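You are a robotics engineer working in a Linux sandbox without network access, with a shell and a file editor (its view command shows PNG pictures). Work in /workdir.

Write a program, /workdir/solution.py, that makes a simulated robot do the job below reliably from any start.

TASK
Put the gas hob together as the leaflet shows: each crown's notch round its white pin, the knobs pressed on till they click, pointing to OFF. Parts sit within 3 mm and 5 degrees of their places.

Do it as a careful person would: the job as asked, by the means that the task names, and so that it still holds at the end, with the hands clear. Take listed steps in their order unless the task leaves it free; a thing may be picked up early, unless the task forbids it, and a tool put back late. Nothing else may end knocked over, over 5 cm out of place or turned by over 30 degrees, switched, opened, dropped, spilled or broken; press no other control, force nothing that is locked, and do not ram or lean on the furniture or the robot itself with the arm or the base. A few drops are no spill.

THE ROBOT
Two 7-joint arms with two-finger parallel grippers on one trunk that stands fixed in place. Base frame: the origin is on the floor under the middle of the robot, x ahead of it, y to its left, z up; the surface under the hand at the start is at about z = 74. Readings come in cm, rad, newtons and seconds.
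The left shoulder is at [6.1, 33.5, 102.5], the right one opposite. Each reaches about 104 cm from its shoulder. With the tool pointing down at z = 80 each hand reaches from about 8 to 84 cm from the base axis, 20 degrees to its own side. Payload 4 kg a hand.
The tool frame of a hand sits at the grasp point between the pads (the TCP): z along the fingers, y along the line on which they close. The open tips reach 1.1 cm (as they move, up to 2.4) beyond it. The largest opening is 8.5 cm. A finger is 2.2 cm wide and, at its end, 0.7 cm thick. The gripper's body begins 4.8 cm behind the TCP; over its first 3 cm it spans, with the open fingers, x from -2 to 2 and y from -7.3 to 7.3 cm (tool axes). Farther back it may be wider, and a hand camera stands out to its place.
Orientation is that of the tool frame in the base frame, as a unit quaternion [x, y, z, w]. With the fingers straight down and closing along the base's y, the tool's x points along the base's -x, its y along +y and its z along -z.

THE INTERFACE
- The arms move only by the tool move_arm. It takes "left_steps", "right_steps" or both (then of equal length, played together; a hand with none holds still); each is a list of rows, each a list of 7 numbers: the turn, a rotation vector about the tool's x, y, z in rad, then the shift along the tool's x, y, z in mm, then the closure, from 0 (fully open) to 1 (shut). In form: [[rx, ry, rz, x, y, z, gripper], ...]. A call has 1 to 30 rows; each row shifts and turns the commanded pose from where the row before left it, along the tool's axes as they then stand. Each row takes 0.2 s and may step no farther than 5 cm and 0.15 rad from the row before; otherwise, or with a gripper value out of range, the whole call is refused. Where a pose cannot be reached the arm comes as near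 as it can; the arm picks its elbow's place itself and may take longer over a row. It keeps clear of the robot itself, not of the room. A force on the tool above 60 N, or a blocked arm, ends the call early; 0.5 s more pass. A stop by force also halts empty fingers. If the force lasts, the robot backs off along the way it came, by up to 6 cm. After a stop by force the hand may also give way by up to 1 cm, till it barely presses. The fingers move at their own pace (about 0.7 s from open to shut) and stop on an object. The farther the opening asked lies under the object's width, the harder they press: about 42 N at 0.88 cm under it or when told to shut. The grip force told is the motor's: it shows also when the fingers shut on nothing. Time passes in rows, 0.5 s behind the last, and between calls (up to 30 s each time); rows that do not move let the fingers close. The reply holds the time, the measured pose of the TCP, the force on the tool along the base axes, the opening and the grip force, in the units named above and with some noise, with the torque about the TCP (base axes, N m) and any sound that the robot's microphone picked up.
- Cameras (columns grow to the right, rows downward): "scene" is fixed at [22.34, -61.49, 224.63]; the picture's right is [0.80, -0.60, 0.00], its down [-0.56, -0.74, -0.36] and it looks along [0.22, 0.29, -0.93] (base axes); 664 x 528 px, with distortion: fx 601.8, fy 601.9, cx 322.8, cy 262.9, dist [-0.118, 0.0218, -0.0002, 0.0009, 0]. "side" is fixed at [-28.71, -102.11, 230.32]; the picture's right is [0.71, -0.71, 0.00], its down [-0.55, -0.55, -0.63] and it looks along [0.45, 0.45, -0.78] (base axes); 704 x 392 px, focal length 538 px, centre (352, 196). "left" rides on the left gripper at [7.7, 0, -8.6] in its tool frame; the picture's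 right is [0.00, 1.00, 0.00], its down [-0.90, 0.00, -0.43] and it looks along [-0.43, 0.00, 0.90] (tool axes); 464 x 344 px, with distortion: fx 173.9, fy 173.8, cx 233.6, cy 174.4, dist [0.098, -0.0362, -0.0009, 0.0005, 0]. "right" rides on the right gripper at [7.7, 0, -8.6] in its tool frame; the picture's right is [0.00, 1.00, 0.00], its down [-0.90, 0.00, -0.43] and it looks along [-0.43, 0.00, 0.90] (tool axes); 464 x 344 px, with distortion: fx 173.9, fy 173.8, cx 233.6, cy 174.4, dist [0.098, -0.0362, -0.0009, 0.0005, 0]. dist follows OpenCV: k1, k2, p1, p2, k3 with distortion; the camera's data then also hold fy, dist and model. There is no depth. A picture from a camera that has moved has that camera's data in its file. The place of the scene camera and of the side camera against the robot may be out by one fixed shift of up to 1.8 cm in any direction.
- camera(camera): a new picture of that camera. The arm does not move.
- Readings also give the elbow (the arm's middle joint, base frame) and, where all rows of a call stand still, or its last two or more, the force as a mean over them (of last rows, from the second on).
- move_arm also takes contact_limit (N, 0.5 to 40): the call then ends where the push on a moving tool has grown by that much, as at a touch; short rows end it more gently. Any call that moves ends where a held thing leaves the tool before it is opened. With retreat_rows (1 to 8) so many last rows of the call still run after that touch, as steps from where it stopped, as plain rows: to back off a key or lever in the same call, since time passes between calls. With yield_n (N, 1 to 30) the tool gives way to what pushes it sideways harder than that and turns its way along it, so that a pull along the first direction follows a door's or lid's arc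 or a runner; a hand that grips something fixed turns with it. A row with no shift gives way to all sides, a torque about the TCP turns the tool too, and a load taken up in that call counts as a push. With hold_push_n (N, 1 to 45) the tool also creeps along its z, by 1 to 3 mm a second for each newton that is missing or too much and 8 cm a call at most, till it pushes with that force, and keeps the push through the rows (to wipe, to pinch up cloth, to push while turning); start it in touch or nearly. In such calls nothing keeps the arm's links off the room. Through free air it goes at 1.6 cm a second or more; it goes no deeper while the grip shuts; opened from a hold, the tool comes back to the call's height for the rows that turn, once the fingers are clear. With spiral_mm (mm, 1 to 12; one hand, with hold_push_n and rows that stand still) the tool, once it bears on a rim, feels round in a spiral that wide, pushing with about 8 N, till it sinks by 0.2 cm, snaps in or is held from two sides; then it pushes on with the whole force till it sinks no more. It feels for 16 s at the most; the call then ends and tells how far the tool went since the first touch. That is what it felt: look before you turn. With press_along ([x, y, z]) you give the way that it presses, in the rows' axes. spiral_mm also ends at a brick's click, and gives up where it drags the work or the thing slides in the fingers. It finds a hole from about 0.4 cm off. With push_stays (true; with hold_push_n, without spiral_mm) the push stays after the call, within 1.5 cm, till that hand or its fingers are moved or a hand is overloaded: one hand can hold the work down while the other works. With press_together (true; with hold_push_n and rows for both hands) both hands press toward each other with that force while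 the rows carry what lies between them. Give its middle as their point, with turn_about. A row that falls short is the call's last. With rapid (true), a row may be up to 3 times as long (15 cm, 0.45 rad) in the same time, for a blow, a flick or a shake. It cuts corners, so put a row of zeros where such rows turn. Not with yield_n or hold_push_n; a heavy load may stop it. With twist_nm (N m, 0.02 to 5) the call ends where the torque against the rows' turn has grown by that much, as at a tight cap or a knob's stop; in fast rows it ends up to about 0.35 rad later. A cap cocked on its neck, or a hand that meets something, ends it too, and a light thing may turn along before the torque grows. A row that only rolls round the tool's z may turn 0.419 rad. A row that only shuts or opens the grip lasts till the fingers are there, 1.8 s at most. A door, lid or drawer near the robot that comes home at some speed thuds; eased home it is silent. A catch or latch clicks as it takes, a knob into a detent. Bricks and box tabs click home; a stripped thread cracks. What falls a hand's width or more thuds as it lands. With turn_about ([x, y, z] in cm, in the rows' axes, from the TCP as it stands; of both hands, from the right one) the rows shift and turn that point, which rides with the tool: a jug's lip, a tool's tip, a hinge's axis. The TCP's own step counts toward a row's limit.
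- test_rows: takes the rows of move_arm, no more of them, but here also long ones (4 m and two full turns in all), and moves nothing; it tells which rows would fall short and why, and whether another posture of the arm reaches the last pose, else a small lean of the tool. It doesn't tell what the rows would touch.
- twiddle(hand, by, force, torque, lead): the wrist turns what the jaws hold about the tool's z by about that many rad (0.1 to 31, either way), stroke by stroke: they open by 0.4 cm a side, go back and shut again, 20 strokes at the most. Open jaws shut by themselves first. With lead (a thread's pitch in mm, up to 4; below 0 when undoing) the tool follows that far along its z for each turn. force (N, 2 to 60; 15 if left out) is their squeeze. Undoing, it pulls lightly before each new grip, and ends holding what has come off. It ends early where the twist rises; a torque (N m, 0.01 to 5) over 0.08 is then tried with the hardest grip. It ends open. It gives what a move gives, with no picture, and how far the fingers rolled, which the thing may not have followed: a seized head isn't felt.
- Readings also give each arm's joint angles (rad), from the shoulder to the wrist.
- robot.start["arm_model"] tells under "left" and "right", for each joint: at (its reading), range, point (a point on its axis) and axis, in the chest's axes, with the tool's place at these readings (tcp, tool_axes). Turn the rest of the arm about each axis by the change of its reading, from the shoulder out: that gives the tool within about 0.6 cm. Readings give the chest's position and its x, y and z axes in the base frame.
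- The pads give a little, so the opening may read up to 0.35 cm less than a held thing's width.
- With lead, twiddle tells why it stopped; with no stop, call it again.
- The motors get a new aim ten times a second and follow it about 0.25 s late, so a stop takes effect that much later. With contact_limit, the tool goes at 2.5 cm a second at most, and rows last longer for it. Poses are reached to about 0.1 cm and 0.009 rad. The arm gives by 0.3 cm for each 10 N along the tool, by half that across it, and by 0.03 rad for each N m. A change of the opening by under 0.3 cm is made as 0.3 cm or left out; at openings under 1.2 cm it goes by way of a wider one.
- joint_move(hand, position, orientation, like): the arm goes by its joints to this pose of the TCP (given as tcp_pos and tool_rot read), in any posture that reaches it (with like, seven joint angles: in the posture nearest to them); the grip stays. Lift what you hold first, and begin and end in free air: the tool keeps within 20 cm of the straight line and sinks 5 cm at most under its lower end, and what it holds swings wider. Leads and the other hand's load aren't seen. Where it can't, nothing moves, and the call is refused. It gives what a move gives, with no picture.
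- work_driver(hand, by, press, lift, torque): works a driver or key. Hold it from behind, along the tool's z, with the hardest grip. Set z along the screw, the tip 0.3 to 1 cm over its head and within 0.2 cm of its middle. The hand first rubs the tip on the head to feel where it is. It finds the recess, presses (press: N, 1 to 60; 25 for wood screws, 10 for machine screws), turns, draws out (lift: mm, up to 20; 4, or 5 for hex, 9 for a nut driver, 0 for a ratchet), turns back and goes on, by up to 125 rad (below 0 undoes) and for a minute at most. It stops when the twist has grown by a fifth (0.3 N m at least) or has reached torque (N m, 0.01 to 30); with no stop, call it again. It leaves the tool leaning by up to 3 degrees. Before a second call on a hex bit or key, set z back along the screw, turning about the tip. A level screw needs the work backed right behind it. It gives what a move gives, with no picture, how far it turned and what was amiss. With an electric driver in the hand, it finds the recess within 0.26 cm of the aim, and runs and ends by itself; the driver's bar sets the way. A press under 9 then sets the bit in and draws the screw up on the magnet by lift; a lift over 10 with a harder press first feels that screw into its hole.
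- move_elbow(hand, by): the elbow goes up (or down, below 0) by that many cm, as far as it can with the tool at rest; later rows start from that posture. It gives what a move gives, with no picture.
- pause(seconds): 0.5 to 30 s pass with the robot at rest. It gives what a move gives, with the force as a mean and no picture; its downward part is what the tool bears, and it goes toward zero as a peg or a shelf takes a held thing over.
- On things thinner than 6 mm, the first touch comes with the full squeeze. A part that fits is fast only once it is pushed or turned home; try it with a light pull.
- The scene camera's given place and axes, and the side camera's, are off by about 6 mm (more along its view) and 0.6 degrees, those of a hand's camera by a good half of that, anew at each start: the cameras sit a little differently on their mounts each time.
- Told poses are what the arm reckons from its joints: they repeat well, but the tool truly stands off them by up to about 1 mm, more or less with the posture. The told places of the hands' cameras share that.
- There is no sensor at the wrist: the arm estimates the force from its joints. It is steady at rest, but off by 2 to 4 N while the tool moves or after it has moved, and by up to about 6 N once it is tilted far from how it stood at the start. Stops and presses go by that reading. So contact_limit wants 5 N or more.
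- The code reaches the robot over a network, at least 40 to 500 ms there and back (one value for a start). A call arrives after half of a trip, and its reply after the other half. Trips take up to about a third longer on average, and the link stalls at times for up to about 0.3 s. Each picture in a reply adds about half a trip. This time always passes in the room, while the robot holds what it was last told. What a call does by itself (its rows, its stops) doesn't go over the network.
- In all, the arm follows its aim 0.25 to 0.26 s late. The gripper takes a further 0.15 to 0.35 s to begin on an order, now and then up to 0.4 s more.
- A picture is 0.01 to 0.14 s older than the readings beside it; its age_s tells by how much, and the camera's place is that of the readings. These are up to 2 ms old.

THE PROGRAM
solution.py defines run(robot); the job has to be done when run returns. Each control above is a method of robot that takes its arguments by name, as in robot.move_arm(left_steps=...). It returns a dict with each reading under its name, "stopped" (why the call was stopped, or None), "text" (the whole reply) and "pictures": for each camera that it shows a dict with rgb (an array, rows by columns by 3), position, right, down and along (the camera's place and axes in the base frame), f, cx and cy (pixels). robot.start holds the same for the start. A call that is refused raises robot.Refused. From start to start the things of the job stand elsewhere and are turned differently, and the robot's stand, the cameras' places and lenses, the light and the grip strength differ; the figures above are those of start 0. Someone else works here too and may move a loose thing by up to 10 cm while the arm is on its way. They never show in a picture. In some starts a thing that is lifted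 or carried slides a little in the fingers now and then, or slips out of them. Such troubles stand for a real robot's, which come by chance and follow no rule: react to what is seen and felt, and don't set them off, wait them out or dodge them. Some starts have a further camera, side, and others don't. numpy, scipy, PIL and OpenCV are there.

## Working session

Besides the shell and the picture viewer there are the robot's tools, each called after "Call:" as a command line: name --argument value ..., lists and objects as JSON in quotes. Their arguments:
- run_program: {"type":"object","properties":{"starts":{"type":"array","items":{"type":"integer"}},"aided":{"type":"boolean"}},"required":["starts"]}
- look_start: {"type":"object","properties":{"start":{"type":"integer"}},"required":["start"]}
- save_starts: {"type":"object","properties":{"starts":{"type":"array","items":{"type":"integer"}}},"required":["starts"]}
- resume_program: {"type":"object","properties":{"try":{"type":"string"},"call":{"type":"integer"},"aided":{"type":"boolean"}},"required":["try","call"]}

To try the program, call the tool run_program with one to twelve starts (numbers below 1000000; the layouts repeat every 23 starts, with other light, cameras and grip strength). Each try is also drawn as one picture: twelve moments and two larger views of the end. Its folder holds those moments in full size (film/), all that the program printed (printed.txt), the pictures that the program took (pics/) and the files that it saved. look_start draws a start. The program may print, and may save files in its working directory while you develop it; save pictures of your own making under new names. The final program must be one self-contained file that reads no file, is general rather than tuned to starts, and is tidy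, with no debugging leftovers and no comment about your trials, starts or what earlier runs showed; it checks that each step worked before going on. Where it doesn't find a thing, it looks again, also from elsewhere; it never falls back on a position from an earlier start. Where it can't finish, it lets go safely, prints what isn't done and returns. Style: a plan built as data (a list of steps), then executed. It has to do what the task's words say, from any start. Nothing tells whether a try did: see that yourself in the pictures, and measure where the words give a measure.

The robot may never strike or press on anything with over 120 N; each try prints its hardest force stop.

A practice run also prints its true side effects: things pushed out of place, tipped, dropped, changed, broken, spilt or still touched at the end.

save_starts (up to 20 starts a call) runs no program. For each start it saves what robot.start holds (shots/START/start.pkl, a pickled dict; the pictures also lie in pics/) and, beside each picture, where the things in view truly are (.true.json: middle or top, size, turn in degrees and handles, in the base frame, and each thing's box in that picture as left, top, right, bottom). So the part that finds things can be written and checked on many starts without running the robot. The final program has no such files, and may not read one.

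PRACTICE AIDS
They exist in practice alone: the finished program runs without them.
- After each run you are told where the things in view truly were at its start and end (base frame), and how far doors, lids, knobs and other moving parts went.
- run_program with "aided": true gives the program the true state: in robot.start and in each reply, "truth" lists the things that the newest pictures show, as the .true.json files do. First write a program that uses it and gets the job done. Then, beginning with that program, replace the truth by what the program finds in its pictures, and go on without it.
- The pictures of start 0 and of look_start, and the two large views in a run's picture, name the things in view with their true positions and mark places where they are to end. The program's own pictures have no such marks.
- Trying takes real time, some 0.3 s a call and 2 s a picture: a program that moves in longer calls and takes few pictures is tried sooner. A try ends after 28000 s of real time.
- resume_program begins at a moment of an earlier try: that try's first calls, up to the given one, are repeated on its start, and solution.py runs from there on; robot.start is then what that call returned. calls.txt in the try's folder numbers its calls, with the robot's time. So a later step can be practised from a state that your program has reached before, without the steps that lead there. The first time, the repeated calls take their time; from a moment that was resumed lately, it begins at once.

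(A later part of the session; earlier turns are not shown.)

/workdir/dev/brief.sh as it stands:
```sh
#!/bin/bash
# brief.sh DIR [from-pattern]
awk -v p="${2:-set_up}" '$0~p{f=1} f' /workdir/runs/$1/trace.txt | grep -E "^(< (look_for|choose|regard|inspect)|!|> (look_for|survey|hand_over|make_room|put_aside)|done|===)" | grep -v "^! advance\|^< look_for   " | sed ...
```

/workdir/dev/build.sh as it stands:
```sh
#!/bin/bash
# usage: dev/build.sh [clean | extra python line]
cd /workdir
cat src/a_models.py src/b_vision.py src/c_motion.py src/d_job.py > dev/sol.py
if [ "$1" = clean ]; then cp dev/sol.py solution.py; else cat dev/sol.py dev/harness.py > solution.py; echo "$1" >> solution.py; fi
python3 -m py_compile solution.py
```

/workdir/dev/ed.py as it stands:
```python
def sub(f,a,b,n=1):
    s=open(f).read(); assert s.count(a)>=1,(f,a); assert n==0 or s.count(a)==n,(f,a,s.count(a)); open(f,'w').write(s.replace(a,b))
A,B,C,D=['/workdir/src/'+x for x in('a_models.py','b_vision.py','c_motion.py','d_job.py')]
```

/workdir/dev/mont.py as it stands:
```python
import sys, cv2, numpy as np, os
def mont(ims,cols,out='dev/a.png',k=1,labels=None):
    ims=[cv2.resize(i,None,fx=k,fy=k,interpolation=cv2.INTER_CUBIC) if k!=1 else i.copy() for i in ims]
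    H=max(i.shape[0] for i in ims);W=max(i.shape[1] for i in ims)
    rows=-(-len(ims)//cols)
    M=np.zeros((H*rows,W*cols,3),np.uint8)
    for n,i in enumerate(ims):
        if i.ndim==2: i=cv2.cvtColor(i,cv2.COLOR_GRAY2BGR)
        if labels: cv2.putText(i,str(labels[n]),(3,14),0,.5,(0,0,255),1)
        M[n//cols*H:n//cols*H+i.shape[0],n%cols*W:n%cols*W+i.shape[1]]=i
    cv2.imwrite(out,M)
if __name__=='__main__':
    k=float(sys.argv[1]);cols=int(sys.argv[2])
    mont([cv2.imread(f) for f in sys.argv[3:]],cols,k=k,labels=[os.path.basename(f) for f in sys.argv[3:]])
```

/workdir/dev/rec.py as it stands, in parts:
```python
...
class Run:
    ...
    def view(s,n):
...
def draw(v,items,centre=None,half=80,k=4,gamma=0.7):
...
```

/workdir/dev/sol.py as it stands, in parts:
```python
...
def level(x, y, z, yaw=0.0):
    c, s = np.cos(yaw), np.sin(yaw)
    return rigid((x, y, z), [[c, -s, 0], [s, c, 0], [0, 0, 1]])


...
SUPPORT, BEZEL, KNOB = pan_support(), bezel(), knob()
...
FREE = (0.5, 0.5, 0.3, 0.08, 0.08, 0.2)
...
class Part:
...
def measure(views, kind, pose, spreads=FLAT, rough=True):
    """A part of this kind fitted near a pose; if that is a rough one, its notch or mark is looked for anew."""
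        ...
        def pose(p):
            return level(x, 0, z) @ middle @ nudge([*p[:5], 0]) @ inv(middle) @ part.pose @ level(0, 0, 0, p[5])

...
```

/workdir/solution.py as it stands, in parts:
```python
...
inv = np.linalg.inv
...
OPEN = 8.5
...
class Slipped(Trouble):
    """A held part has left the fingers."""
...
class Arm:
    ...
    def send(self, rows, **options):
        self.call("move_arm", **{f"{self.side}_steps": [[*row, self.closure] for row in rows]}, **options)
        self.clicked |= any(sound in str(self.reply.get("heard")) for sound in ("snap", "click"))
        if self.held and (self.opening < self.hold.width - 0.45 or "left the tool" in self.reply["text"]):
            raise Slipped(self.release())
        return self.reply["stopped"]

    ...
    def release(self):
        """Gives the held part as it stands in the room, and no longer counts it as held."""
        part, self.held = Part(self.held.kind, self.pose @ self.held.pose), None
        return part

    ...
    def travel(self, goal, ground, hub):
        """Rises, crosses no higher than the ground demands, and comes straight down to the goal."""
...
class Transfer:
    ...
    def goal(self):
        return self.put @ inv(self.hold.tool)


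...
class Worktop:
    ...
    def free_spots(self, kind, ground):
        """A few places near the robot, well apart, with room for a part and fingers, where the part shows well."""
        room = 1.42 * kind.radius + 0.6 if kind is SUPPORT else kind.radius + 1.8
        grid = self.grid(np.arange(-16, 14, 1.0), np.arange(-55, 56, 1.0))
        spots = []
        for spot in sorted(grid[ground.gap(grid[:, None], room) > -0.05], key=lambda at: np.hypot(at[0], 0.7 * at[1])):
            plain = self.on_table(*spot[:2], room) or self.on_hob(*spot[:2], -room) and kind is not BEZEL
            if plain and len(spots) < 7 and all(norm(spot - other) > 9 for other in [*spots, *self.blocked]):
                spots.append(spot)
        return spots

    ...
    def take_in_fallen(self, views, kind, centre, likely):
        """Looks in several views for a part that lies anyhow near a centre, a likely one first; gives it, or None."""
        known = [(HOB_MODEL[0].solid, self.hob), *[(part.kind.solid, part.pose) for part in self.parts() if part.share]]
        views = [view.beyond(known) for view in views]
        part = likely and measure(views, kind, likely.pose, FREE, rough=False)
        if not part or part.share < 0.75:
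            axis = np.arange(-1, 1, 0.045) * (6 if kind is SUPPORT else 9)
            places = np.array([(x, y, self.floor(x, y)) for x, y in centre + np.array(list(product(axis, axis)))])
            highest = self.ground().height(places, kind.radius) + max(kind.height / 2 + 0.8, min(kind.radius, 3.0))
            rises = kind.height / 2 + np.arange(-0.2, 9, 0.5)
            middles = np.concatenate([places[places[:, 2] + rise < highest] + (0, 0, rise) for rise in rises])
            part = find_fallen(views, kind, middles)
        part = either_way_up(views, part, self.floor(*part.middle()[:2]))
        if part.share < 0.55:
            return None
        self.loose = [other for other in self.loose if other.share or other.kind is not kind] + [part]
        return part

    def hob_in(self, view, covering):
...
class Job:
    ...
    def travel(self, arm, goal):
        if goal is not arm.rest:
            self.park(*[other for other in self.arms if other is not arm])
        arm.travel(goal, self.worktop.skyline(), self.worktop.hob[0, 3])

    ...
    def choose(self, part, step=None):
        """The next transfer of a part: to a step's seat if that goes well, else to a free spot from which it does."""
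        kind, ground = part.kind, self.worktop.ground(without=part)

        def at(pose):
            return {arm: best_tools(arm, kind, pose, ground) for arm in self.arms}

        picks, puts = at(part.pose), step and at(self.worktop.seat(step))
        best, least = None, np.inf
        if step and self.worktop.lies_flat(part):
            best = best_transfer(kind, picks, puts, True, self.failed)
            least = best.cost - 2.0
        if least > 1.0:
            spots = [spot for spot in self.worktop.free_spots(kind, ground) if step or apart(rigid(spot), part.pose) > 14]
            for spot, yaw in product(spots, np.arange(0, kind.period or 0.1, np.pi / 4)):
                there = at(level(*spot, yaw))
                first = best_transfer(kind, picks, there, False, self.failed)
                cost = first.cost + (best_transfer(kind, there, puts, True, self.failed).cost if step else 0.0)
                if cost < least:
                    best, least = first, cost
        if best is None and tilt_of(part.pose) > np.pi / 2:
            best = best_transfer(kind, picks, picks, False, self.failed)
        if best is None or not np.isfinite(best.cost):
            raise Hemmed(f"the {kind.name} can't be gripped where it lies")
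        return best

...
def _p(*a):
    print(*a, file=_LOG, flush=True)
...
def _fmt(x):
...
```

```bash
cd /workdir && dev/brief.sh 016_start2 | cut -c1-200 | head -30; echo; dev/brief.sh 016_start22 | cut -c1-200 | head -90
```

```text
> look_for <bezel [58.21 36.05 73.93] yaw -0.2 tilt 0.0 s 0.79>
< look_for <bezel [58.29 35.9 73.93] yaw 0.2 tilt 0.0 s 1.00> truth [58.3, 36.0, 74.4] yaw -129.0 tilt 0 ERR [-0.01 -0.1 -0.02] dyaw 
> hand_over left
> put_aside right
regard held <bezel [ 49.08 -35.02 76.7 ] yaw -89.8 tilt 179.7 s 0.06>  truth [49.0, -35.0, 76.1] yaw 40.0 tilt 180 ERR [ 0.08 -0.02 0.15] dyaw 
> look_for <pan support [72.1 22.5 73.93] yaw 16.9 tilt 0.0 s 1.00>
< look_for <pan support [72.13 22.57 73.93] yaw 16.8 tilt 0.0 s 0.99> truth [72.1, 22.6, 76.3] yaw -73.0 tilt 0 ERR [ 0.03 -0.03 -0.07] dyaw -0.2 
> hand_over left
> put_aside right
! put_aside: there is no room to put the pan support down
! hand_over: there is no room to put the pan support down

> look_for <bezel [64.27 48.74 73.99] yaw -0.2 tilt 0.0 s 0.81>
< look_for <bezel [64.47 48.56 73.99] yaw -2.3 tilt 0.0 s 1.00> truth [64.4, 48.6, 74.4] yaw 17.0 tilt 0 ERR [ 0.07 -0.04 0.04] dyaw 
> hand_over left
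> put_aside right
regard held <bezel [ 54.17 -35.06 76.84] yaw -60.4 tilt 179.7 s 0.42>  truth [54.1, -35.0, 76.2] yaw -65.0 tilt 180 ERR [ 0.07 -0.06 0.19] dyaw 
> look_for <pan support [83.59 25.11 73.99] yaw 13.6 tilt 0.0 s 1.00>
< look_for <pan support [83.71 25.07 73.99] yaw 13.4 tilt 0.0 s 1.00> truth [83.7, 25.1, 76.3] yaw -77.0 tilt 0 ERR [ 0.01 -0.03 -0.01] dyaw 0.4 
! pick: the pan support is no longer where it was
> look_for <pan support [83.71 25.07 73.99] yaw 13.4 tilt 0.0 s 1.00>
> look_for <pan support [88.44 29.44 73.99] yaw 12.7 tilt 0.0 s 0.99>
< look_for <pan support [88.43 29.45 73.99] yaw 12.7 tilt 0.0 s 1.00> truth [88.4, 29.5, 76.3] yaw -77.0 tilt 0 ERR [ 0.03 -0.05 -0.01] dyaw -0.3 
> hand_over left
> put_aside right
regard held <pan support [ 57.26 -59.24 80.67] yaw 120.1 tilt 179.2 s 0.64>  truth [57.3, -59.2, 78.2] yaw 30.0 tilt 179 ERR [-0.01 -0.03 0.17] dyaw 0.1 
=== normal work
> look_for <medium crown [62.47 36.61 73.99] yaw 65.3 tilt 0.0 s 0.96>
< look_for <medium crown [62.44 36.63 73.99] yaw 64.7 tilt 0.0 s 0.99> truth [62.4, 36.6, 74.8] yaw 155.0 tilt 0 ERR [ 0.04 0.03 -0.01] dyaw -0.3 
< choose <left cost 1.72 final True w 5.3 lean 20 pick [62.5 36.9 76.5] yaw -100 put [77.7 3.4 81.1] yaw 15> 
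regard held <medium crown [78.05 3.45 80.71] yaw -179.4 tilt 0.3 s 0.72>  truth [78.0, 3.5, 81.5] yaw -89.0 tilt 0 ERR [ 0.05 -0.06 0.01] dyaw -0.4 
< inspect True truth [78.1, 3.5, 79.4] yaw -90.0 tilt 0 ERR [-0.11 -0.04 -0.01] dyaw 0.2 
done medium crown on the medium burner t=307.9 calls=119
> look_for <small crown [74.66 37.51 73.99] yaw -86.3 tilt 0.0 s 0.89>
< look_for <small crown [74.65 37.51 73.99] yaw -84.6 tilt 0.0 s 0.99> truth [74.6, 37.5, 74.8] yaw 5.0 tilt 0 ERR [ 0.05 0.01 -0.01] dyaw 0.4 
< choose <left cost 0.52 final True w 4.6 lean -0 pick [74.6 37.5 76.4] yaw 80 put [62.2 3.4 81. ] yaw -15> 
regard held <small crown [62.43 3.39 80.96] yaw -179.9 tilt 0.5 s 0.88>  truth [62.2, 3.5, 81.6] yaw -90.0 tilt 0 ERR [ 0.22 -0.11 0.16] dyaw 0.1 
< inspect True truth [62.1, 3.5, 79.4] yaw -90.0 tilt 0 ERR [ 0.09 -0.08 -0.01] dyaw 0.2 
done small crown on the small burner t=342.6 calls=133
> look_for <large crown [74.29 46.32 73.99] yaw 89.2 tilt 0.0 s 0.99>
< look_for <large crown [74.28 46.34 73.99] yaw 88.7 tilt 0.0 s 0.99> truth [74.2, 46.3, 74.8] yaw 179.0 tilt 0 ERR [ 0.08 0.04 -0.01] dyaw -0.3 
< choose <left cost 0.45 final False w 6.0 lean 10 pick [74.2 46.4 76.3] yaw -46 put [65.9 -8. 80.3] yaw -45> cpu 2.0
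regard held <large crown [66.03 -8.08 80.06] yaw 89.9 tilt 0.2 s 0.68>  truth [66.0, -8.0, 80.8] yaw 180.0 tilt 0 ERR [ 0.03 -0.08 0.06] dyaw -0.1 
> look_for <large crown [66.03 -8.09 78.02] yaw 90.1 tilt 0.3 s 1.00>
< look_for <large crown [66.01 -8.08 77.99] yaw 88.9 tilt 0.0 s 0.67> truth [66.0, -8.1, 78.8] yaw -180.0 tilt 0 ERR [ 0.01 0.02 -0.01] dyaw -1.1 
< choose <right cost 0.98 final True w 6.0 lean 20 pick [65.8 -7.9 80.4] yaw -46 put [ 77.9 -13.7 81. ] yaw 45> 
regard held <large crown [ 78.07 -13.61 80.66] yaw -178.3 tilt 0.3 s 0.48>  truth [78.1, -13.6, 81.5] yaw -89.0 tilt 1 ERR [-0.03 -0.01 -0.04] dyaw 0.7 
< inspect True truth [78.0, -13.5, 79.4] yaw -90.0 tilt 0 ERR [ 0.04 -0.04 -0.01] dyaw 0.2 
done large crown on the large burner t=417.7 calls=161
> look_for <medium cap [ 59.04 -45.4 73.99] yaw -0.4 tilt 0.0 s 1.00>
< look_for <medium cap [ 58.8 -45.3 73.99] yaw -0.8 tilt 0.0 s 1.00> truth [58.9, -45.3, 74.7] yaw -114.0 tilt 0 ERR [-0.1 0. -0.01] dyaw 
< choose <right cost 1.45 final True w 5.3 lean 30 pick [ 58.4 -45.5 76.7] yaw 29 put [77.6 3.2 82.3] yaw 30> 
! pick: the fingers met something beside the medium cap
> look_for <medium cap [ 58.8 -45.3 73.99] yaw -0.8 tilt 0.0 s 1.00>
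< look_for <medium cap [ 58.81 -45.3 73.99] yaw -2.0 tilt 0.0 s 1.00> truth [58.9, -45.3, 74.7] yaw -114.0 tilt 0 ERR [-0.09 -0. -0.01] dyaw 
< choose <right cost 2.35 final True w 5.3 lean 40 pick [ 58.3 -45. 76.6] yaw -32 put [77.6 3.1 82.3] yaw 45> 
regard held <medium cap [84.89 3.37 81.15] yaw 45.1 tilt 0.5 s 0.98>  truth [84.9, 3.4, 81.9] yaw -37.0 tilt 0 ERR [-0.01 -0.04 -0.05] dyaw 
< inspect True truth [78.1, 3.4, 80.3] yaw -36.0 tilt 0 ERR [-0.11 0.06 0.05] dyaw 
done medium cap on the medium burner t=481.2 calls=186
> look_for <small cap [ 62.21 -33.53 73.99] yaw 1.2 tilt 0.0 s 1.00>
< look_for <small cap [ 62.29 -33.59 73.99] yaw 0.1 tilt 0.0 s 1.00> truth [62.4, -33.6, 74.7] yaw -164.0 tilt 0 ERR [-0.11 0.01 -0.01] dyaw 
< choose <right cost 0.22 final True w 4.6 lean 10 pick [ 62.1 -33.6 76.7] yaw 15 put [62. 3.3 82.3] yaw 30> 
regard held <small cap [57.22 3.4 81.27] yaw 29.9 tilt 0.2 s 1.00>  truth [57.3, 3.5, 82.0] yaw -149.0 tilt 0 ERR [-0.08 -0.1 -0.03] dyaw 
< inspect True truth [62.3, 3.6, 80.3] yaw -148.0 tilt 0 ERR [-0.11 -0.18 0.05] dyaw 
done small cap on the small burner t=519.9 calls=202
> look_for <large cap [ 88.44 -56.19 73.99] yaw 0.9 tilt 0.0 s 1.00>
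< look_for <large cap [ 88.27 -56.25 73.99] yaw -0.5 tilt 0.0 s 1.00> truth [88.3, -56.3, 74.7] yaw 66.0 tilt 0 ERR [-0.03 0.05 -0.01] dyaw 
< choose <right cost 1.73 final True w 6.0 lean 30 pick [ 87.9 -56.2 76.5] yaw -16 put [ 77.7 -13.6 82.2] yaw 15> 
regard held <large cap [ 78.17 -20.47 81.09] yaw 14.8 tilt 0.2 s 0.96>  truth [78.2, -20.5, 81.8] yaw 96.0 tilt 0 ERR [-0.03 0.03 -0.01] dyaw 
< inspect True truth [78.0, -13.6, 80.3] yaw 95.0 tilt 0 ERR [0.04 0.06 0.05] dyaw 
done large cap on the large burner t=556.8 calls=217
> look_for <pan support [ 59.19 -61.14 73.99] yaw 0.0 tilt 0.0 s 0.00>
< look_for <pan support [ 57.06 -59.6 78.59] yaw 119.0 tilt 180.0 s 0.98> truth [57.2, -59.6, 76.3] yaw 29.0 tilt 180 ERR [-0.14 0. -0.01] dyaw 0.0 cpu 6.0
< choose <right cost 0.36 final False w 0.64 lean -0 pick [ 58.5 -62.2 76.6] yaw -61 put [ 58.5 -62.2 76.6] yaw -61> 
> hand_over right
> put_aside left
regard held <pan support [56.92 38.85 75.82] yaw 74.7 tilt 0.4 s 0.83>  truth [56.9, 38.9, 78.1] yaw -15.0 tilt 0 ERR [ 0.03 -0.04 0.02] dyaw -0.3 
> look_for <pan support [56.91 38.92 74. ] yaw 75.2 tilt 0.3 s 1.00>
< look_for <pan support [56.96 38.92 73.99] yaw 75.2 tilt 0.0 s 0.96> truth [56.9, 38.9, 76.3] yaw -15.0 tilt 0 ERR [ 0.06 0.02 -0.01] dyaw 0.2 
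< choose <left cost 0.91 final True w 0.64 lean 20 pick [56.1 35.6 80.1] yaw 75 put [74.5 3.5 84.1] yaw 0> 
regard held <pan support [77.88 3.29 79.33] yaw -179.8 tilt 0.3 s 0.92>  truth [77.9, 3.3, 81.7] yaw -90.0 tilt 0 ERR [-0.03 0. -0.07] dyaw 0.2 
< inspect True truth [78.1, 3.5, 80.3] yaw -90.0 tilt 0 ERR [-0.11 -0.04 -0.01] dyaw 0.2 
done pan support on the medium burner t=668.1 calls=261
> look_for <pan support [65.63 22.62 73.99] yaw 4.7 tilt 0.0 s 0.98>
< look_for <pan support [65.61 22.58 73.99] yaw 4.7 tilt 0.0 s 0.99> truth [65.6, 22.6, 76.3] yaw -85.0 tilt 0 ERR [ 0.01 -0.02 -0.01] dyaw -0.3 
< choose <left cost 0.03 final True w 0.64 lean 0 pick [62.6 22.3 79.9] yaw 5 put [59.2 3.4 83.9] yaw 0> 
regard held <pan support [62.11 3.36 79.12] yaw 180.0 tilt 0.4 s 0.89>  truth [62.1, 3.4, 81.5] yaw -90.0 tilt 0 ERR [ 0.03 -0.04 -0.08] dyaw -0.0 
< inspect True truth [62.3, 3.5, 80.3] yaw -90.0 tilt 0 ERR [-0.11 -0.08 -0.01] dyaw 0.2 
done pan support on the small burner t=719.9 calls=282
> look_for <pan support [ 93.23 -37.24 73.99] yaw 61.5 tilt 0.0 s 1.00>
> survey
> look_for <pan support [ 93.23 -37.24 73.99] yaw 61.5 tilt 0.0 s 1.00>
< look_for <pan support [ 93.16 -37.33 73.99] yaw 61.5 tilt 0.0 s 0.82> truth [93.2, -37.3, 76.3] yaw -119.0 tilt 0 ERR [-0.04 -0.03 -0.01] dyaw 0.5 
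< choose <right cost 2.05 final True w 0.64 lean 30 pick [ 89.9 -35.6 80.1] yaw -28 put [ 74.4 -13.5 84.1] yaw 0> 
regard held <pan support [ 77.98 -13.56 79.1 ] yaw -180.0 tilt 0.2 s 0.90>  truth [78.0, -13.5, 81.5] yaw -90.0 tilt 0 ERR [-0.02 -0.06 -0.1 ] dyaw 0.0 
< inspect True truth [78.0, -13.5, 80.3] yaw -90.0 tilt 0 ERR [ 0.04 -0.04 -0.01] dyaw 0.2 
done pan support on the large burner t=837.7 calls=320
> look_for <bezel [ 61.61 -26.8 73.99] yaw 0.8 tilt 0.0 s 1.00>
< look_for <bezel [ 61.48 -26.8 73.99] yaw -3.6 tilt 0.0 s 0.95> truth [61.5, -26.7, 74.4] yaw 173.0 tilt 0 ERR [-0.02 -0.1 0.04] dyaw 
< choose <right cost 0.23 final True w 4.06 lean 0 pick [ 61.5 -26.8 76.4] yaw 71 put [60. -8.7 80.4] yaw 30> 
regard held <bezel [59.97 -8.66 80.82] yaw 30.4 tilt 0.6 s 0.82>  truth [60.0, -8.6, 81.3] yaw 133.0 tilt 0 ERR [-0.03 -0.06 -0.03] dyaw 
< inspect True truth [60.1, -8.6, 78.4] yaw 133.0 tilt 0 ERR [-0.08 -0.08 0.04] dyaw 
```

```bash
cd /workdir && awk '/done pan support on the small/{f=1} f' runs/016_start22/trace.txt | head -42 | sed -E 's/ q \[[^]]*\]//' | cut -c1-230
```

```text
done pan support on the small burner t=719.9 calls=282
> advance pan support on the large burner
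> look_for <pan support [ 93.23 -37.24  73.99] yaw 61.5 tilt 0.0 s 1.00>
  #283 move_arm left n=21  t 725.4 [22.05, 70.32, 97.46] F [0.8, 0.4, -0.3] op 8.51 0.0 
  #284 move_elbow right n=0 {'hand': 'right', 'by': 15.0} t 727.1 [21.79, -70.52, 97.41] F [0.1, -0.7, 0.1] op 2.75 0.0 right hand out of reach, approached as far as the arm can: row 1
  #285 move_arm right n=20  t 732.0 [86.48, -37.15, 87.47] F [-1.3, -1.1, -0.3] op 8.48 0.1 
  #286 camera right pic 75
> take_in view [ 93.231 -37.243] 16
< take_in [<pan support [ 93.16 -37.33  73.99] yaw 61.6 tilt 0.0 s 1.00>]  cpu 0.2
  #287 move_arm right n=12  t 735.8 [85.65, -44.81, 82.15] F [1.3, -1.8, -0.2] op 8.48 0.1 
  #288 camera right pic 76
  #289 move_elbow right n=0 {'hand': 'right', 'by': 15.0} t 739.7 [85.66, -44.81, 82.15] F [1.2, -1.8, -0.4] op 8.48 0.1 right hand out of reach, approached as far as the arm can: row 1
  #290 move_arm right n=19  t 744.5 [85.65, -29.79, 82.12] F [-0.1, -0.5, -1.7] op 8.48 0.1 
  #291 camera right pic 77
> take_in_fallen [view, view, view] pan support [ 93.159 -37.327] <pan support [ 93.16 -37.33  73.99] yaw 61.6 tilt 0.0 s 1.00>
< take_in_fallen   cpu 5.8
< look_for   cpu 6.3
> survey
  #292 move_arm right n=5  t 752.5 [85.64, -29.87, 88.19] F [-0.1, 1.3, -2.3] op 8.48 0.0 
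  #293 move_arm right n=11  t 755.5 [67.32, -36.51, 110.5] F [1.7, 1.5, -1.6] op 8.48 0.1 
  #294 joint_move right n=0 {'hand': 'right', 'position': [21.913294, -70.53118599999999, 97.48], 'orientation': [0.9800665778412416, -0.19866933079506122, 0.0, 0.0], 'like': [1.1626472230398073, 0.3, 0.0, 1.8, 0.0, 1.0, 0.0]} t 7
  #295 move_arm right n=2  t 766.3 [21.9, -70.46, 97.5] F [-0.3, -1.5, -0.5] op 8.48 0.0 
  #296 camera scene pic 78
> take_in view [70.014 -5.058] 70
< take_in [<pan support [ 93.23 -37.24  73.99] yaw 61.5 tilt 0.0 s 1.00>, <bezel [ 54.16 -35.11  73.99] yaw 0.7 tilt 0.0 s 1.00>, <bezel [ 61.61 -26.8   73.99] yaw 0.8 tilt 0.0 s 1.00>, <knob [ 55.51 -29.04  73.99] yaw -154.3 tilt
< survey   cpu 0.8
> look_for <pan support [ 93.23 -37.24  73.99] yaw 61.5 tilt 0.0 s 1.00>
  #297 move_elbow right n=0 {'hand': 'right', 'by': 15.0} t 769.3 [21.87, -70.51, 97.45] F [-0.3, -1.5, -0.5] op 8.48 0.1 right hand out of reach, approached as far as the arm can: row 1
  #298 move_arm right n=20  t 774.1 [86.58, -37.3, 87.6] F [-0.5, -1.4, -1.3] op 8.48 0.1 
  #299 camera right pic 79
> take_in view [ 93.23  -37.243] 16
< take_in [<pan support [ 93.15 -37.35  73.99] yaw 61.6 tilt 0.0 s 1.00>]  cpu 0.2
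  #300 move_arm right n=12  t 778.0 [85.72, -29.89, 82.13] F [0.4, 2.4, -1.0] op 8.48 0.1 
  #301 camera right pic 80
  #302 move_elbow right n=0 {'hand': 'right', 'by': 15.0} t 782.8 [85.73, -29.85, 82.12] F [-0.5, 0.0, -1.4] op 8.48 0.0 right hand out of reach, approached as far as the arm can: row 1
  #303 move_arm right n=19  t 788.9 [85.64, -44.82, 82.12] F [1.6, -0.8, -1.4] op 8.48 0.0 
  #304 camera right pic 81
> take_in_fallen [view, view, view] pan support [ 93.148 -37.346] <pan support [ 93.15 -37.35  73.99] yaw 61.6 tilt 0.0 s 1.00>
< take_in_fallen <pan support [ 93.16 -37.33  73.99] yaw 61.5 tilt 0.0 s 0.82> truth [93.2, -37.3, 76.3] yaw -119.0 tilt 0 ERR [-0.04 -0.03 -0.01] dyaw 0.5 cpu 0.2
< look_for <pan support [ 93.16 -37.33  73.99] yaw 61.5 tilt 0.0 s 0.82> truth [93.2, -37.3, 76.3] yaw -119.0 tilt 0 ERR [-0.04 -0.03 -0.01] dyaw 0.5 cpu 0.6
> choose <pan support [ 93.16 -37.33  73.99] yaw 61.5 tilt 0.0 s 0.82> pan support on the large burner
< choose <right cost 2.05 final True w 0.64 lean 30 pick [ 89.9 -35.6  80.1] yaw -28 put [ 74.4 -13.5  84.1] yaw 0>  cpu 0.0
```

View /workdir/runs/016_start2/film.png

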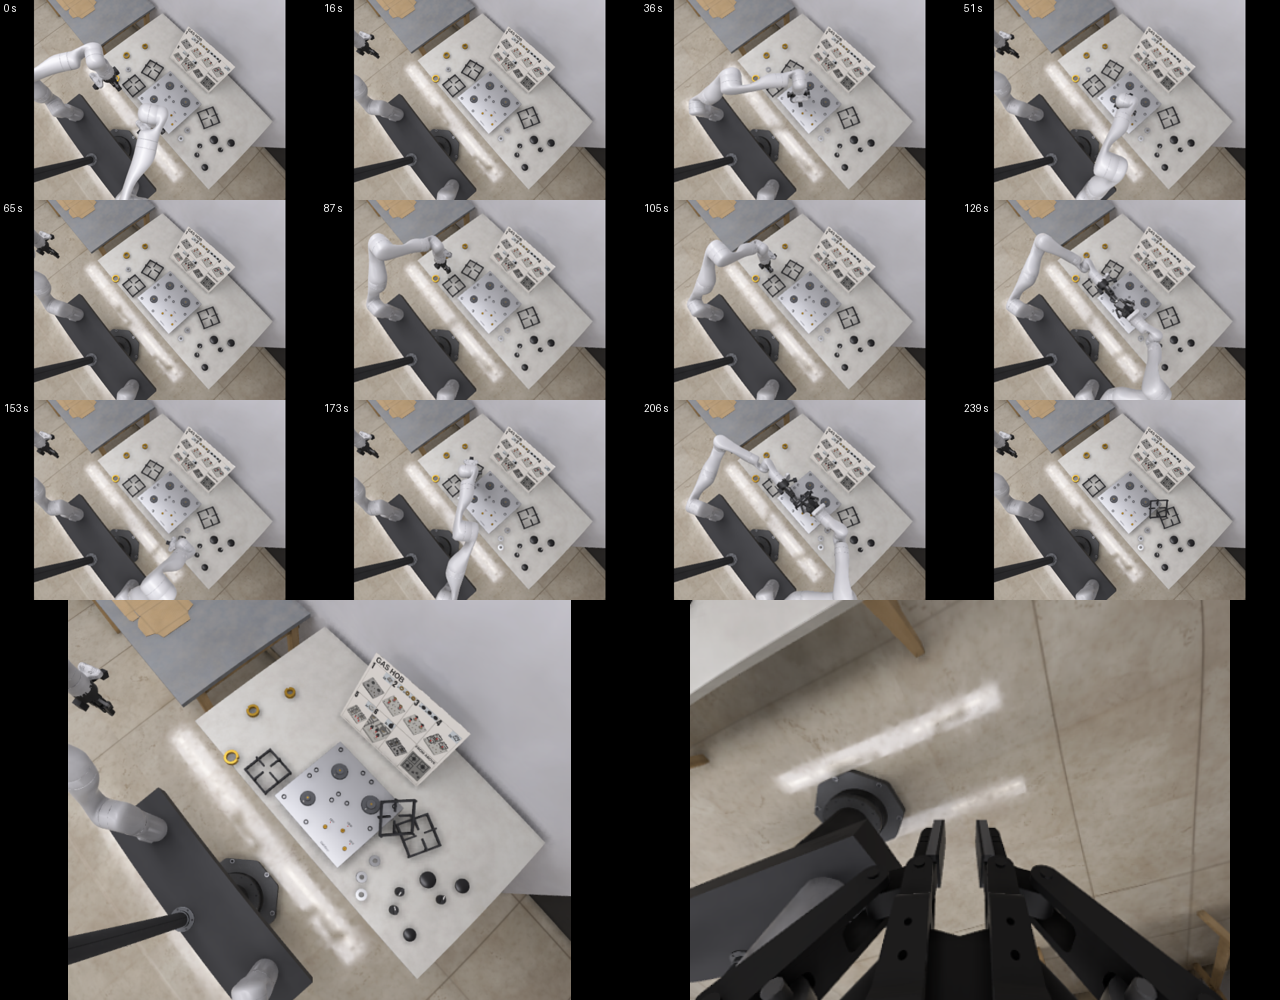

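```bash
cd /workdir && cat > dev/t_x.py <<'EOF'
from fallen_cases import *
from mont import mont
r=Run(16,22)
P=level(93.16,-37.33,73.99,np.radians(61.6))
ims=[]
for n in(286,288,291,299,301,304):
    v=r.view(n); print(n,measure([v],SUPPORT,P,FREE,rough=False).share,measure([v],SUPPORT,P,FREE,rough=False).pose[:3,3],r.calls[n-1][2]['pictures']['right']['age_s'] if 'age_s' in r.calls[n-1][2]['pictures']['right'] else '')
    ims.append(draw(v,[(SUPPORT.model,P,(0,0,255))],P[:3,3]+(0,0,2),half=110,k=2))
mont(ims,3)
EOF
python3 dev/t_x.py; sed -n '/#284/,/#295/p' runs/016_start22/trace.txt | grep -o "#[0-9]* .*q \[[^]]*\]" | sed -E 's/ t .* q/ q/' | cut -c1-120
```

```text
286 0.9986376021798365 [ 93.172 -37.333  73.917] 0.089
288 0.984149855907781 [ 93.087 -37.129  73.808] 0.064
291 0.9843081312410842 [ 93.39  -37.149  74.09 ] 0.064
299 0.9986320109439124 [ 93.162 -37.351  73.909] 0.076
301 0.9885877318116976 [ 93.212 -37.353  74.09 ] 0.071
304 0.981294964028777 [ 93.163 -37.198  73.818] 0.091
#284 move_elbow right n=0 {'hand': 'right', 'by': 15.0} q [-0.98, 0.3, 0.26, 1.74, -0.09, 1.1, 0.87]
#285 move_arm right n=20  q [-0.04, 1.1, 0.06, 0.64, -0.1, 1.0, 0.1]
#287 move_arm right n=12  q [-0.69, 1.42, -0.83, 0.74, -0.21, 0.83, 1.53]
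#289 move_elbow right n=0 {'hand': 'right', 'by': 15.0} q [-0.68, 1.42, -0.82, 0.74, -0.23, 0.84, 1.54]
#290 move_arm right n=19  q [-0.02, 1.46, -1.11, 0.97, -0.93, -1.47, 1.27]
#292 move_arm right n=5  q [-0.03, 1.38, -1.16, 0.98, -0.97, -1.51, 1.35]
#293 move_arm right n=11  q [-0.39, 0.84, -1.4, 1.58, -1.34, -1.73, 1.3]
#294 joint_move right n=0 {'hand': 'right', 'position': [21.913294, -70.53118599999999, 97.48], 'orientation': [0.980066
#295 move_arm right n=2  q [-0.41, 0.45, 1.09, 1.76, -0.42, 1.19, 1.22]
```

View /workdir/dev/a.png

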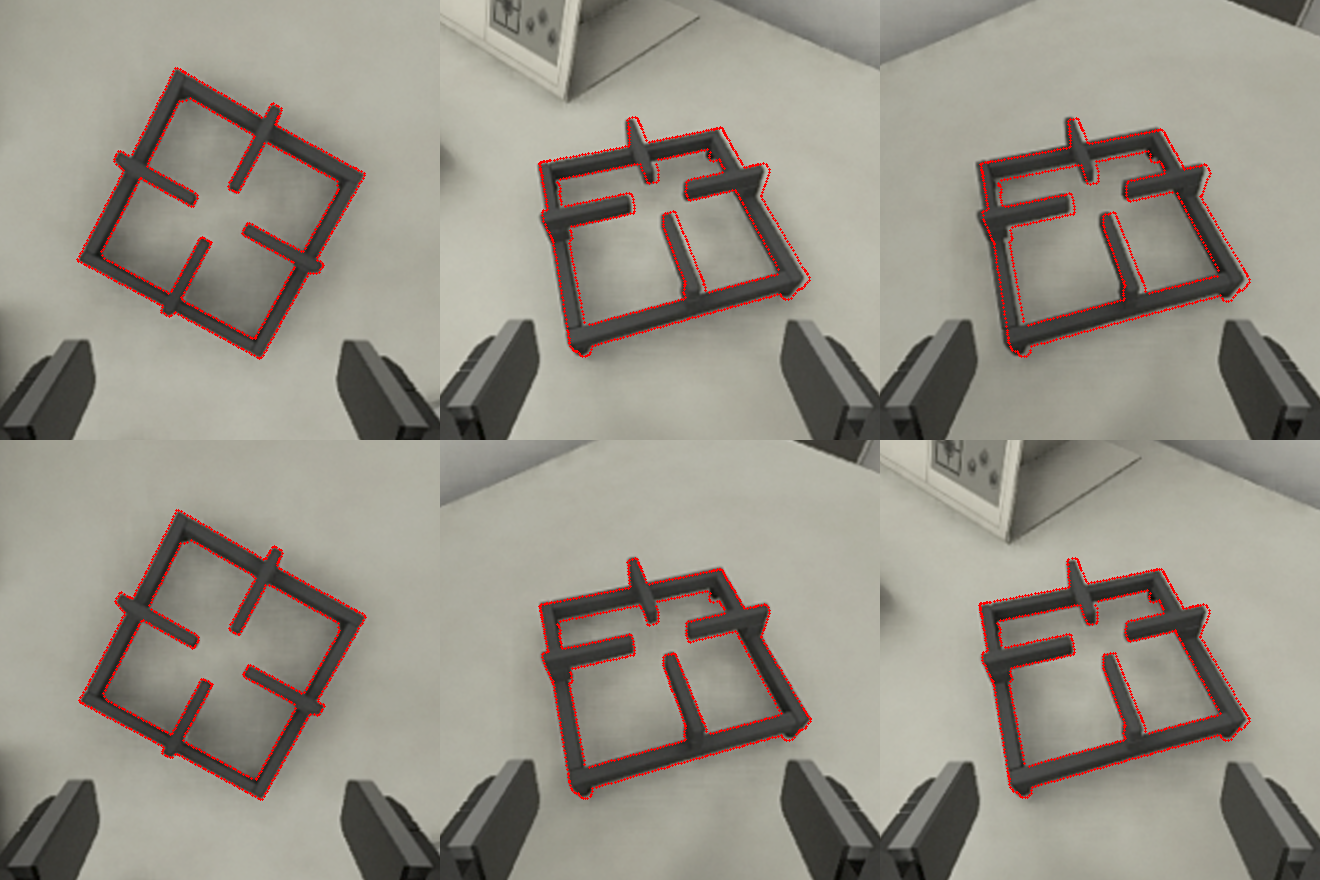

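```bash
cd /workdir && python3 - <<'EOF'
import sys; sys.path.insert(0,'dev')
from ed import *
sub(D,'''        if part.share < 0.55:
            return None
        self.loose = [other''','''        if part.share < 0.55:
            if not likely or likely.share < 0.9:
                return None
            part = likely
        self.loose = [other''')
sub(D,'''if plain and len(spots) < 7 and all(''','''if plain and all(''')
sub(D,'''"""A few places near the robot, well apart, with room for a part and fingers, where the part shows well."""''',
'''"""Places well apart, the nearest first, with room for a part and fingers, where the part shows well."""''')
sub(D,'''            for spot, yaw in product(spots, np.arange(0, kind.period''','''            for spot, yaw in product(spots[:7], np.arange(0, kind.period''')
EOF
cat > dev/exp_place.py <<'EOF'
_seat = Job.seat_part
def seat_part(job, arm, goal, step):
    for n, (kind, at) in enumerate(_DROPS):
        if kind is step.kind:
            del _DROPS[n]
            tool = arm.pose.copy(); p = (job.worktop.hob @ level(*at))[:3, 3]
            tool = goal @ inv(arm.held.pose); tool[:3, 3] += p - goal[:3, 3]
            job.travel(arm, tool)
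            part = arm.release(); c = arm.closure; arm.closure = max(0, 1 - (arm.hold.width + 1.5) / OPEN)
            arm.send([arm.STILL]); arm.closure = c
            _p("=== dropped", _fmt(part))
            raise Slipped(part)
    return _seat(job, arm, goal, step)
Job.seat_part = seat_part
EOF
dev/build.sh; cat dev/exp_place.py >> solution.py; echo '_DROPS=[(BEZEL,(-4.4,5.0,5.5)),(KNOB,(-11.3,12.0,5.5))]' >> solution.py
```

```text
(no output)
```

Call:
run_program --starts '[3,5,13]' --aided true

```text
start 3: the program ran to its end; ended at 1345 s after 562 calls; force stops 0; side effects: none; picture: runs/017_start3/film.png
truly, at the start (base frame, cm): small burner crown middle [67.5, 36.9, 74.8], turned -7.0 degrees; small burner cap middle [62.2, -56.4, 74.7], turned 29.0 degrees; pan support middle [53.8, 20.4, 76.3], turned -180.0 degrees; medium burner crown middle [76.5, 30.1, 74.8], turned 29.0 degrees; medium burner cap middle [85.4, -59.9, 74.7], turned 73.0 degrees; pan support middle [73.0, 16.6, 76.3], turned 81.0 degrees; large burner crown middle [61.2, 45.1, 74.8], turned 150.0 degrees; large burner cap middle [63.9, -64.9, 74.7], turned -15.0 degrees; pan support middle [86.1, -42.8, 76.3], turned 72.0 degrees; knob bezel middle [54.2, -35.8, 74.4], turned 42.0 degrees; knob bezel middle [49.9, -43.4, 74.4], turned 172.0 degrees; knob bezel middle [56.6, 34.8, 74.4], turned -171.0 degrees; hob knob middle [61.3, -48.8, 75.4], turned 167.0 degrees; hob knob middle [55.4, -56.4, 75.4], turned -168.0 degrees; hob knob middle [65.9, -39.8, 75.4], turned -17.0 degrees; gas hob middle [65.0, -10.0, 77.0], turned -90.0 degrees
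truly, at the end (base frame, cm): small burner crown middle [57.2, -1.4, 79.4], turned -91.0 degrees; small burner cap middle [57.3, -1.4, 80.3], turned 76.0 degrees; pan support middle [73.1, -1.5, 80.3], turned 90.0 degrees; medium burner crown middle [73.1, -1.5, 79.4], turned -91.0 degrees; medium burner cap middle [73.1, -1.5, 80.3], turned 118.0 degrees; pan support middle [57.2, -1.5, 80.3], turned 90.0 degrees; large burner crown middle [73.1, -18.5, 79.4], turned -90.0 degrees; large burner cap middle [73.1, -18.5, 80.3], turned 30.0 degrees; pan support middle [73.1, -18.5, 80.3], turned 90.0 degrees; knob bezel middle [54.2, -35.8, 74.4], turned 42.0 degrees; knob bezel middle [49.9, -43.4, 74.4], turned 172.0 degrees; knob bezel middle [60.8, -5.0, 78.4], turned 142.0 degrees; hob knob middle [61.3, -48.8, 75.4], turned 167.0 degrees; hob knob middle [55.4, -56.4, 75.4], turned -168.0 degrees; hob knob middle [65.9, -39.8, 75.4], turned -17.0 degrees
Trouble: the bezel has slipped out of the fingers.
Stopped: the bezel on the left spindle has been tried too often.
Not done: bezel on the left spindle.
Not done: bezel on the middle spindle.
Not done: bezel on the right spindle.
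Not done: knob on the left spindle.
Not done: knob on the middle spindle.
Not done: knob on the right spindle.

start 5: the program ran to its end; ended at 1312 s after 611 calls; force stops 0; side effects: none; picture: runs/017_start5/film.png
truly, at the start (base frame, cm): small burner crown middle [92.3, 25.6, 74.8], turned 64.0 degrees; small burner cap middle [51.7, -50.0, 74.7], turned 44.0 degrees; pan support middle [56.7, 29.7, 76.3], turned -88.0 degrees; medium burner crown middle [50.9, 41.9, 74.8], turned -36.0 degrees; medium burner cap middle [86.2, -31.7, 74.7], turned 100.0 degrees; pan support middle [72.7, 26.7, 76.3], turned -97.0 degrees; large burner crown middle [73.2, 51.3, 74.8], turned 123.0 degrees; large burner cap middle [67.5, -41.5, 74.7], turned -90.0 degrees; pan support middle [71.7, -28.1, 76.3], turned -74.0 degrees; knob bezel middle [76.5, -47.6, 74.4], turned 34.0 degrees; knob bezel middle [51.0, -39.2, 74.4], turned 101.0 degrees; knob bezel middle [68.9, 42.8, 74.4], turned 154.0 degrees; hob knob middle [69.9, -49.9, 75.4], turned 80.0 degrees; hob knob middle [49.5, -21.2, 75.4], turned -176.0 degrees; hob knob middle [57.4, -37.1, 75.4], turned -18.0 degrees; gas hob middle [65.0, 0.0, 77.0], turned -90.0 degrees
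truly, at the end (base frame, cm): small burner crown middle [57.3, 8.5, 79.4], turned -90.0 degrees; small burner cap middle [57.3, 8.5, 80.3], turned 104.0 degrees; pan support middle [73.0, 8.5, 80.3], turned -90.0 degrees; medium burner crown middle [73.0, 8.5, 79.4], turned -92.0 degrees; medium burner cap middle [73.0, 8.5, 80.3], turned 129.0 degrees; pan support middle [52.1, 37.0, 76.3], turned 0.0 degrees; large burner crown middle [73.0, -8.5, 79.4], turned -90.0 degrees; large burner cap middle [73.0, -8.5, 80.3], turned -30.0 degrees; pan support middle [73.0, -8.5, 80.3], turned -90.0 degrees; knob bezel middle [58.9, -8.8, 78.4], turned 82.0 degrees; knob bezel middle [55.0, -3.6, 78.4], turned 143.0 degrees; knob bezel middle [60.7, 4.9, 78.4], turned 112.0 degrees; hob knob middle [69.9, -49.9, 75.4], turned 80.0 degrees; hob knob middle [49.5, -21.2, 75.4], turned -176.0 degrees; hob knob middle [57.4, -37.1, 75.4], turned -18.0 degrees
Trouble: the bezel has slipped out of the fingers.
Trouble: the pan support has slipped out of the fingers.
Trouble: the pan support has slipped out of the fingers.
Stopped: the pan support on the small burner has been tried too often.
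Not done: pan support on the small burner.
Not done: bezel on the right spindle.
Not done: knob on the left spindle.
Not done: knob on the middle spindle.
Not done: knob on the right spindle.

start 13: the program ran to its end; ended at 1232 s after 520 calls; force stops 0; side effects: none; picture: runs/017_start13/film.png
truly, at the start (base frame, cm): small burner crown middle [82.0, 45.0, 74.8], turned 132.0 degrees; small burner cap middle [64.5, -50.0, 74.7], turned 178.0 degrees; pan support middle [55.8, 31.9, 76.3], turned -86.0 degrees; medium burner crown middle [59.9, 45.8, 74.8], turned -85.0 degrees; medium burner cap middle [93.0, -34.7, 74.7], turned -58.0 degrees; pan support middle [77.8, 28.1, 76.3], turned -64.0 degrees; large burner crown middle [68.2, 44.5, 74.8], turned -172.0 degrees; large burner cap middle [67.5, -41.5, 74.7], turned -90.0 degrees; pan support middle [70.7, -28.9, 76.3], turned -88.0 degrees; knob bezel middle [53.4, -21.8, 74.4], turned 179.0 degrees; knob bezel middle [55.6, -31.4, 74.4], turned 131.0 degrees; knob bezel middle [52.3, 52.7, 74.4], turned 122.0 degrees; hob knob middle [76.9, -41.2, 75.4], turned 171.0 degrees; hob knob middle [53.9, -44.6, 75.4], turned -140.0 degrees; hob knob middle [47.3, -29.9, 75.4], turned -4.0 degrees; gas hob middle [65.0, 0.0, 77.0], turned -90.0 degrees
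truly, at the end (base frame, cm): small burner crown middle [57.3, 8.5, 79.4], turned -92.0 degrees; small burner cap middle [57.3, 8.6, 80.3], turned -123.0 degrees; pan support middle [73.0, 8.6, 80.3], turned -90.0 degrees; medium burner crown middle [73.0, 8.6, 79.4], turned -90.0 degrees; medium burner cap middle [73.0, 8.5, 80.3], turned 1.0 degrees; pan support middle [57.2, 8.4, 80.3], turned -90.0 degrees; large burner crown middle [73.1, -8.5, 79.4], turned -91.0 degrees; large burner cap middle [73.1, -8.5, 80.3], turned -43.0 degrees; pan support middle [73.1, -8.5, 80.3], turned -90.0 degrees; knob bezel middle [53.4, -21.8, 74.4], turned 179.0 degrees; knob bezel middle [55.6, -31.4, 74.4], turned 131.0 degrees; knob bezel middle [60.8, 4.9, 78.4], turned 64.0 degrees; hob knob middle [76.9, -41.2, 75.4], turned 171.0 degrees; hob knob middle [53.9, -44.6, 75.4], turned -140.0 degrees; hob knob middle [47.3, -29.9, 75.4], turned -4.0 degrees
Trouble: the fingers did not close on the medium cap as they should.
Trouble: the bezel has slipped out of the fingers.
Stopped: the bezel on the left spindle has been tried too often.
Not done: bezel on the left spindle.
Not done: bezel on the middle spindle.
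Not done: bezel on the right spindle.
Not done: knob on the left spindle.
Not done: knob on the middle spindle.
Not done: knob on the right spindle.
```

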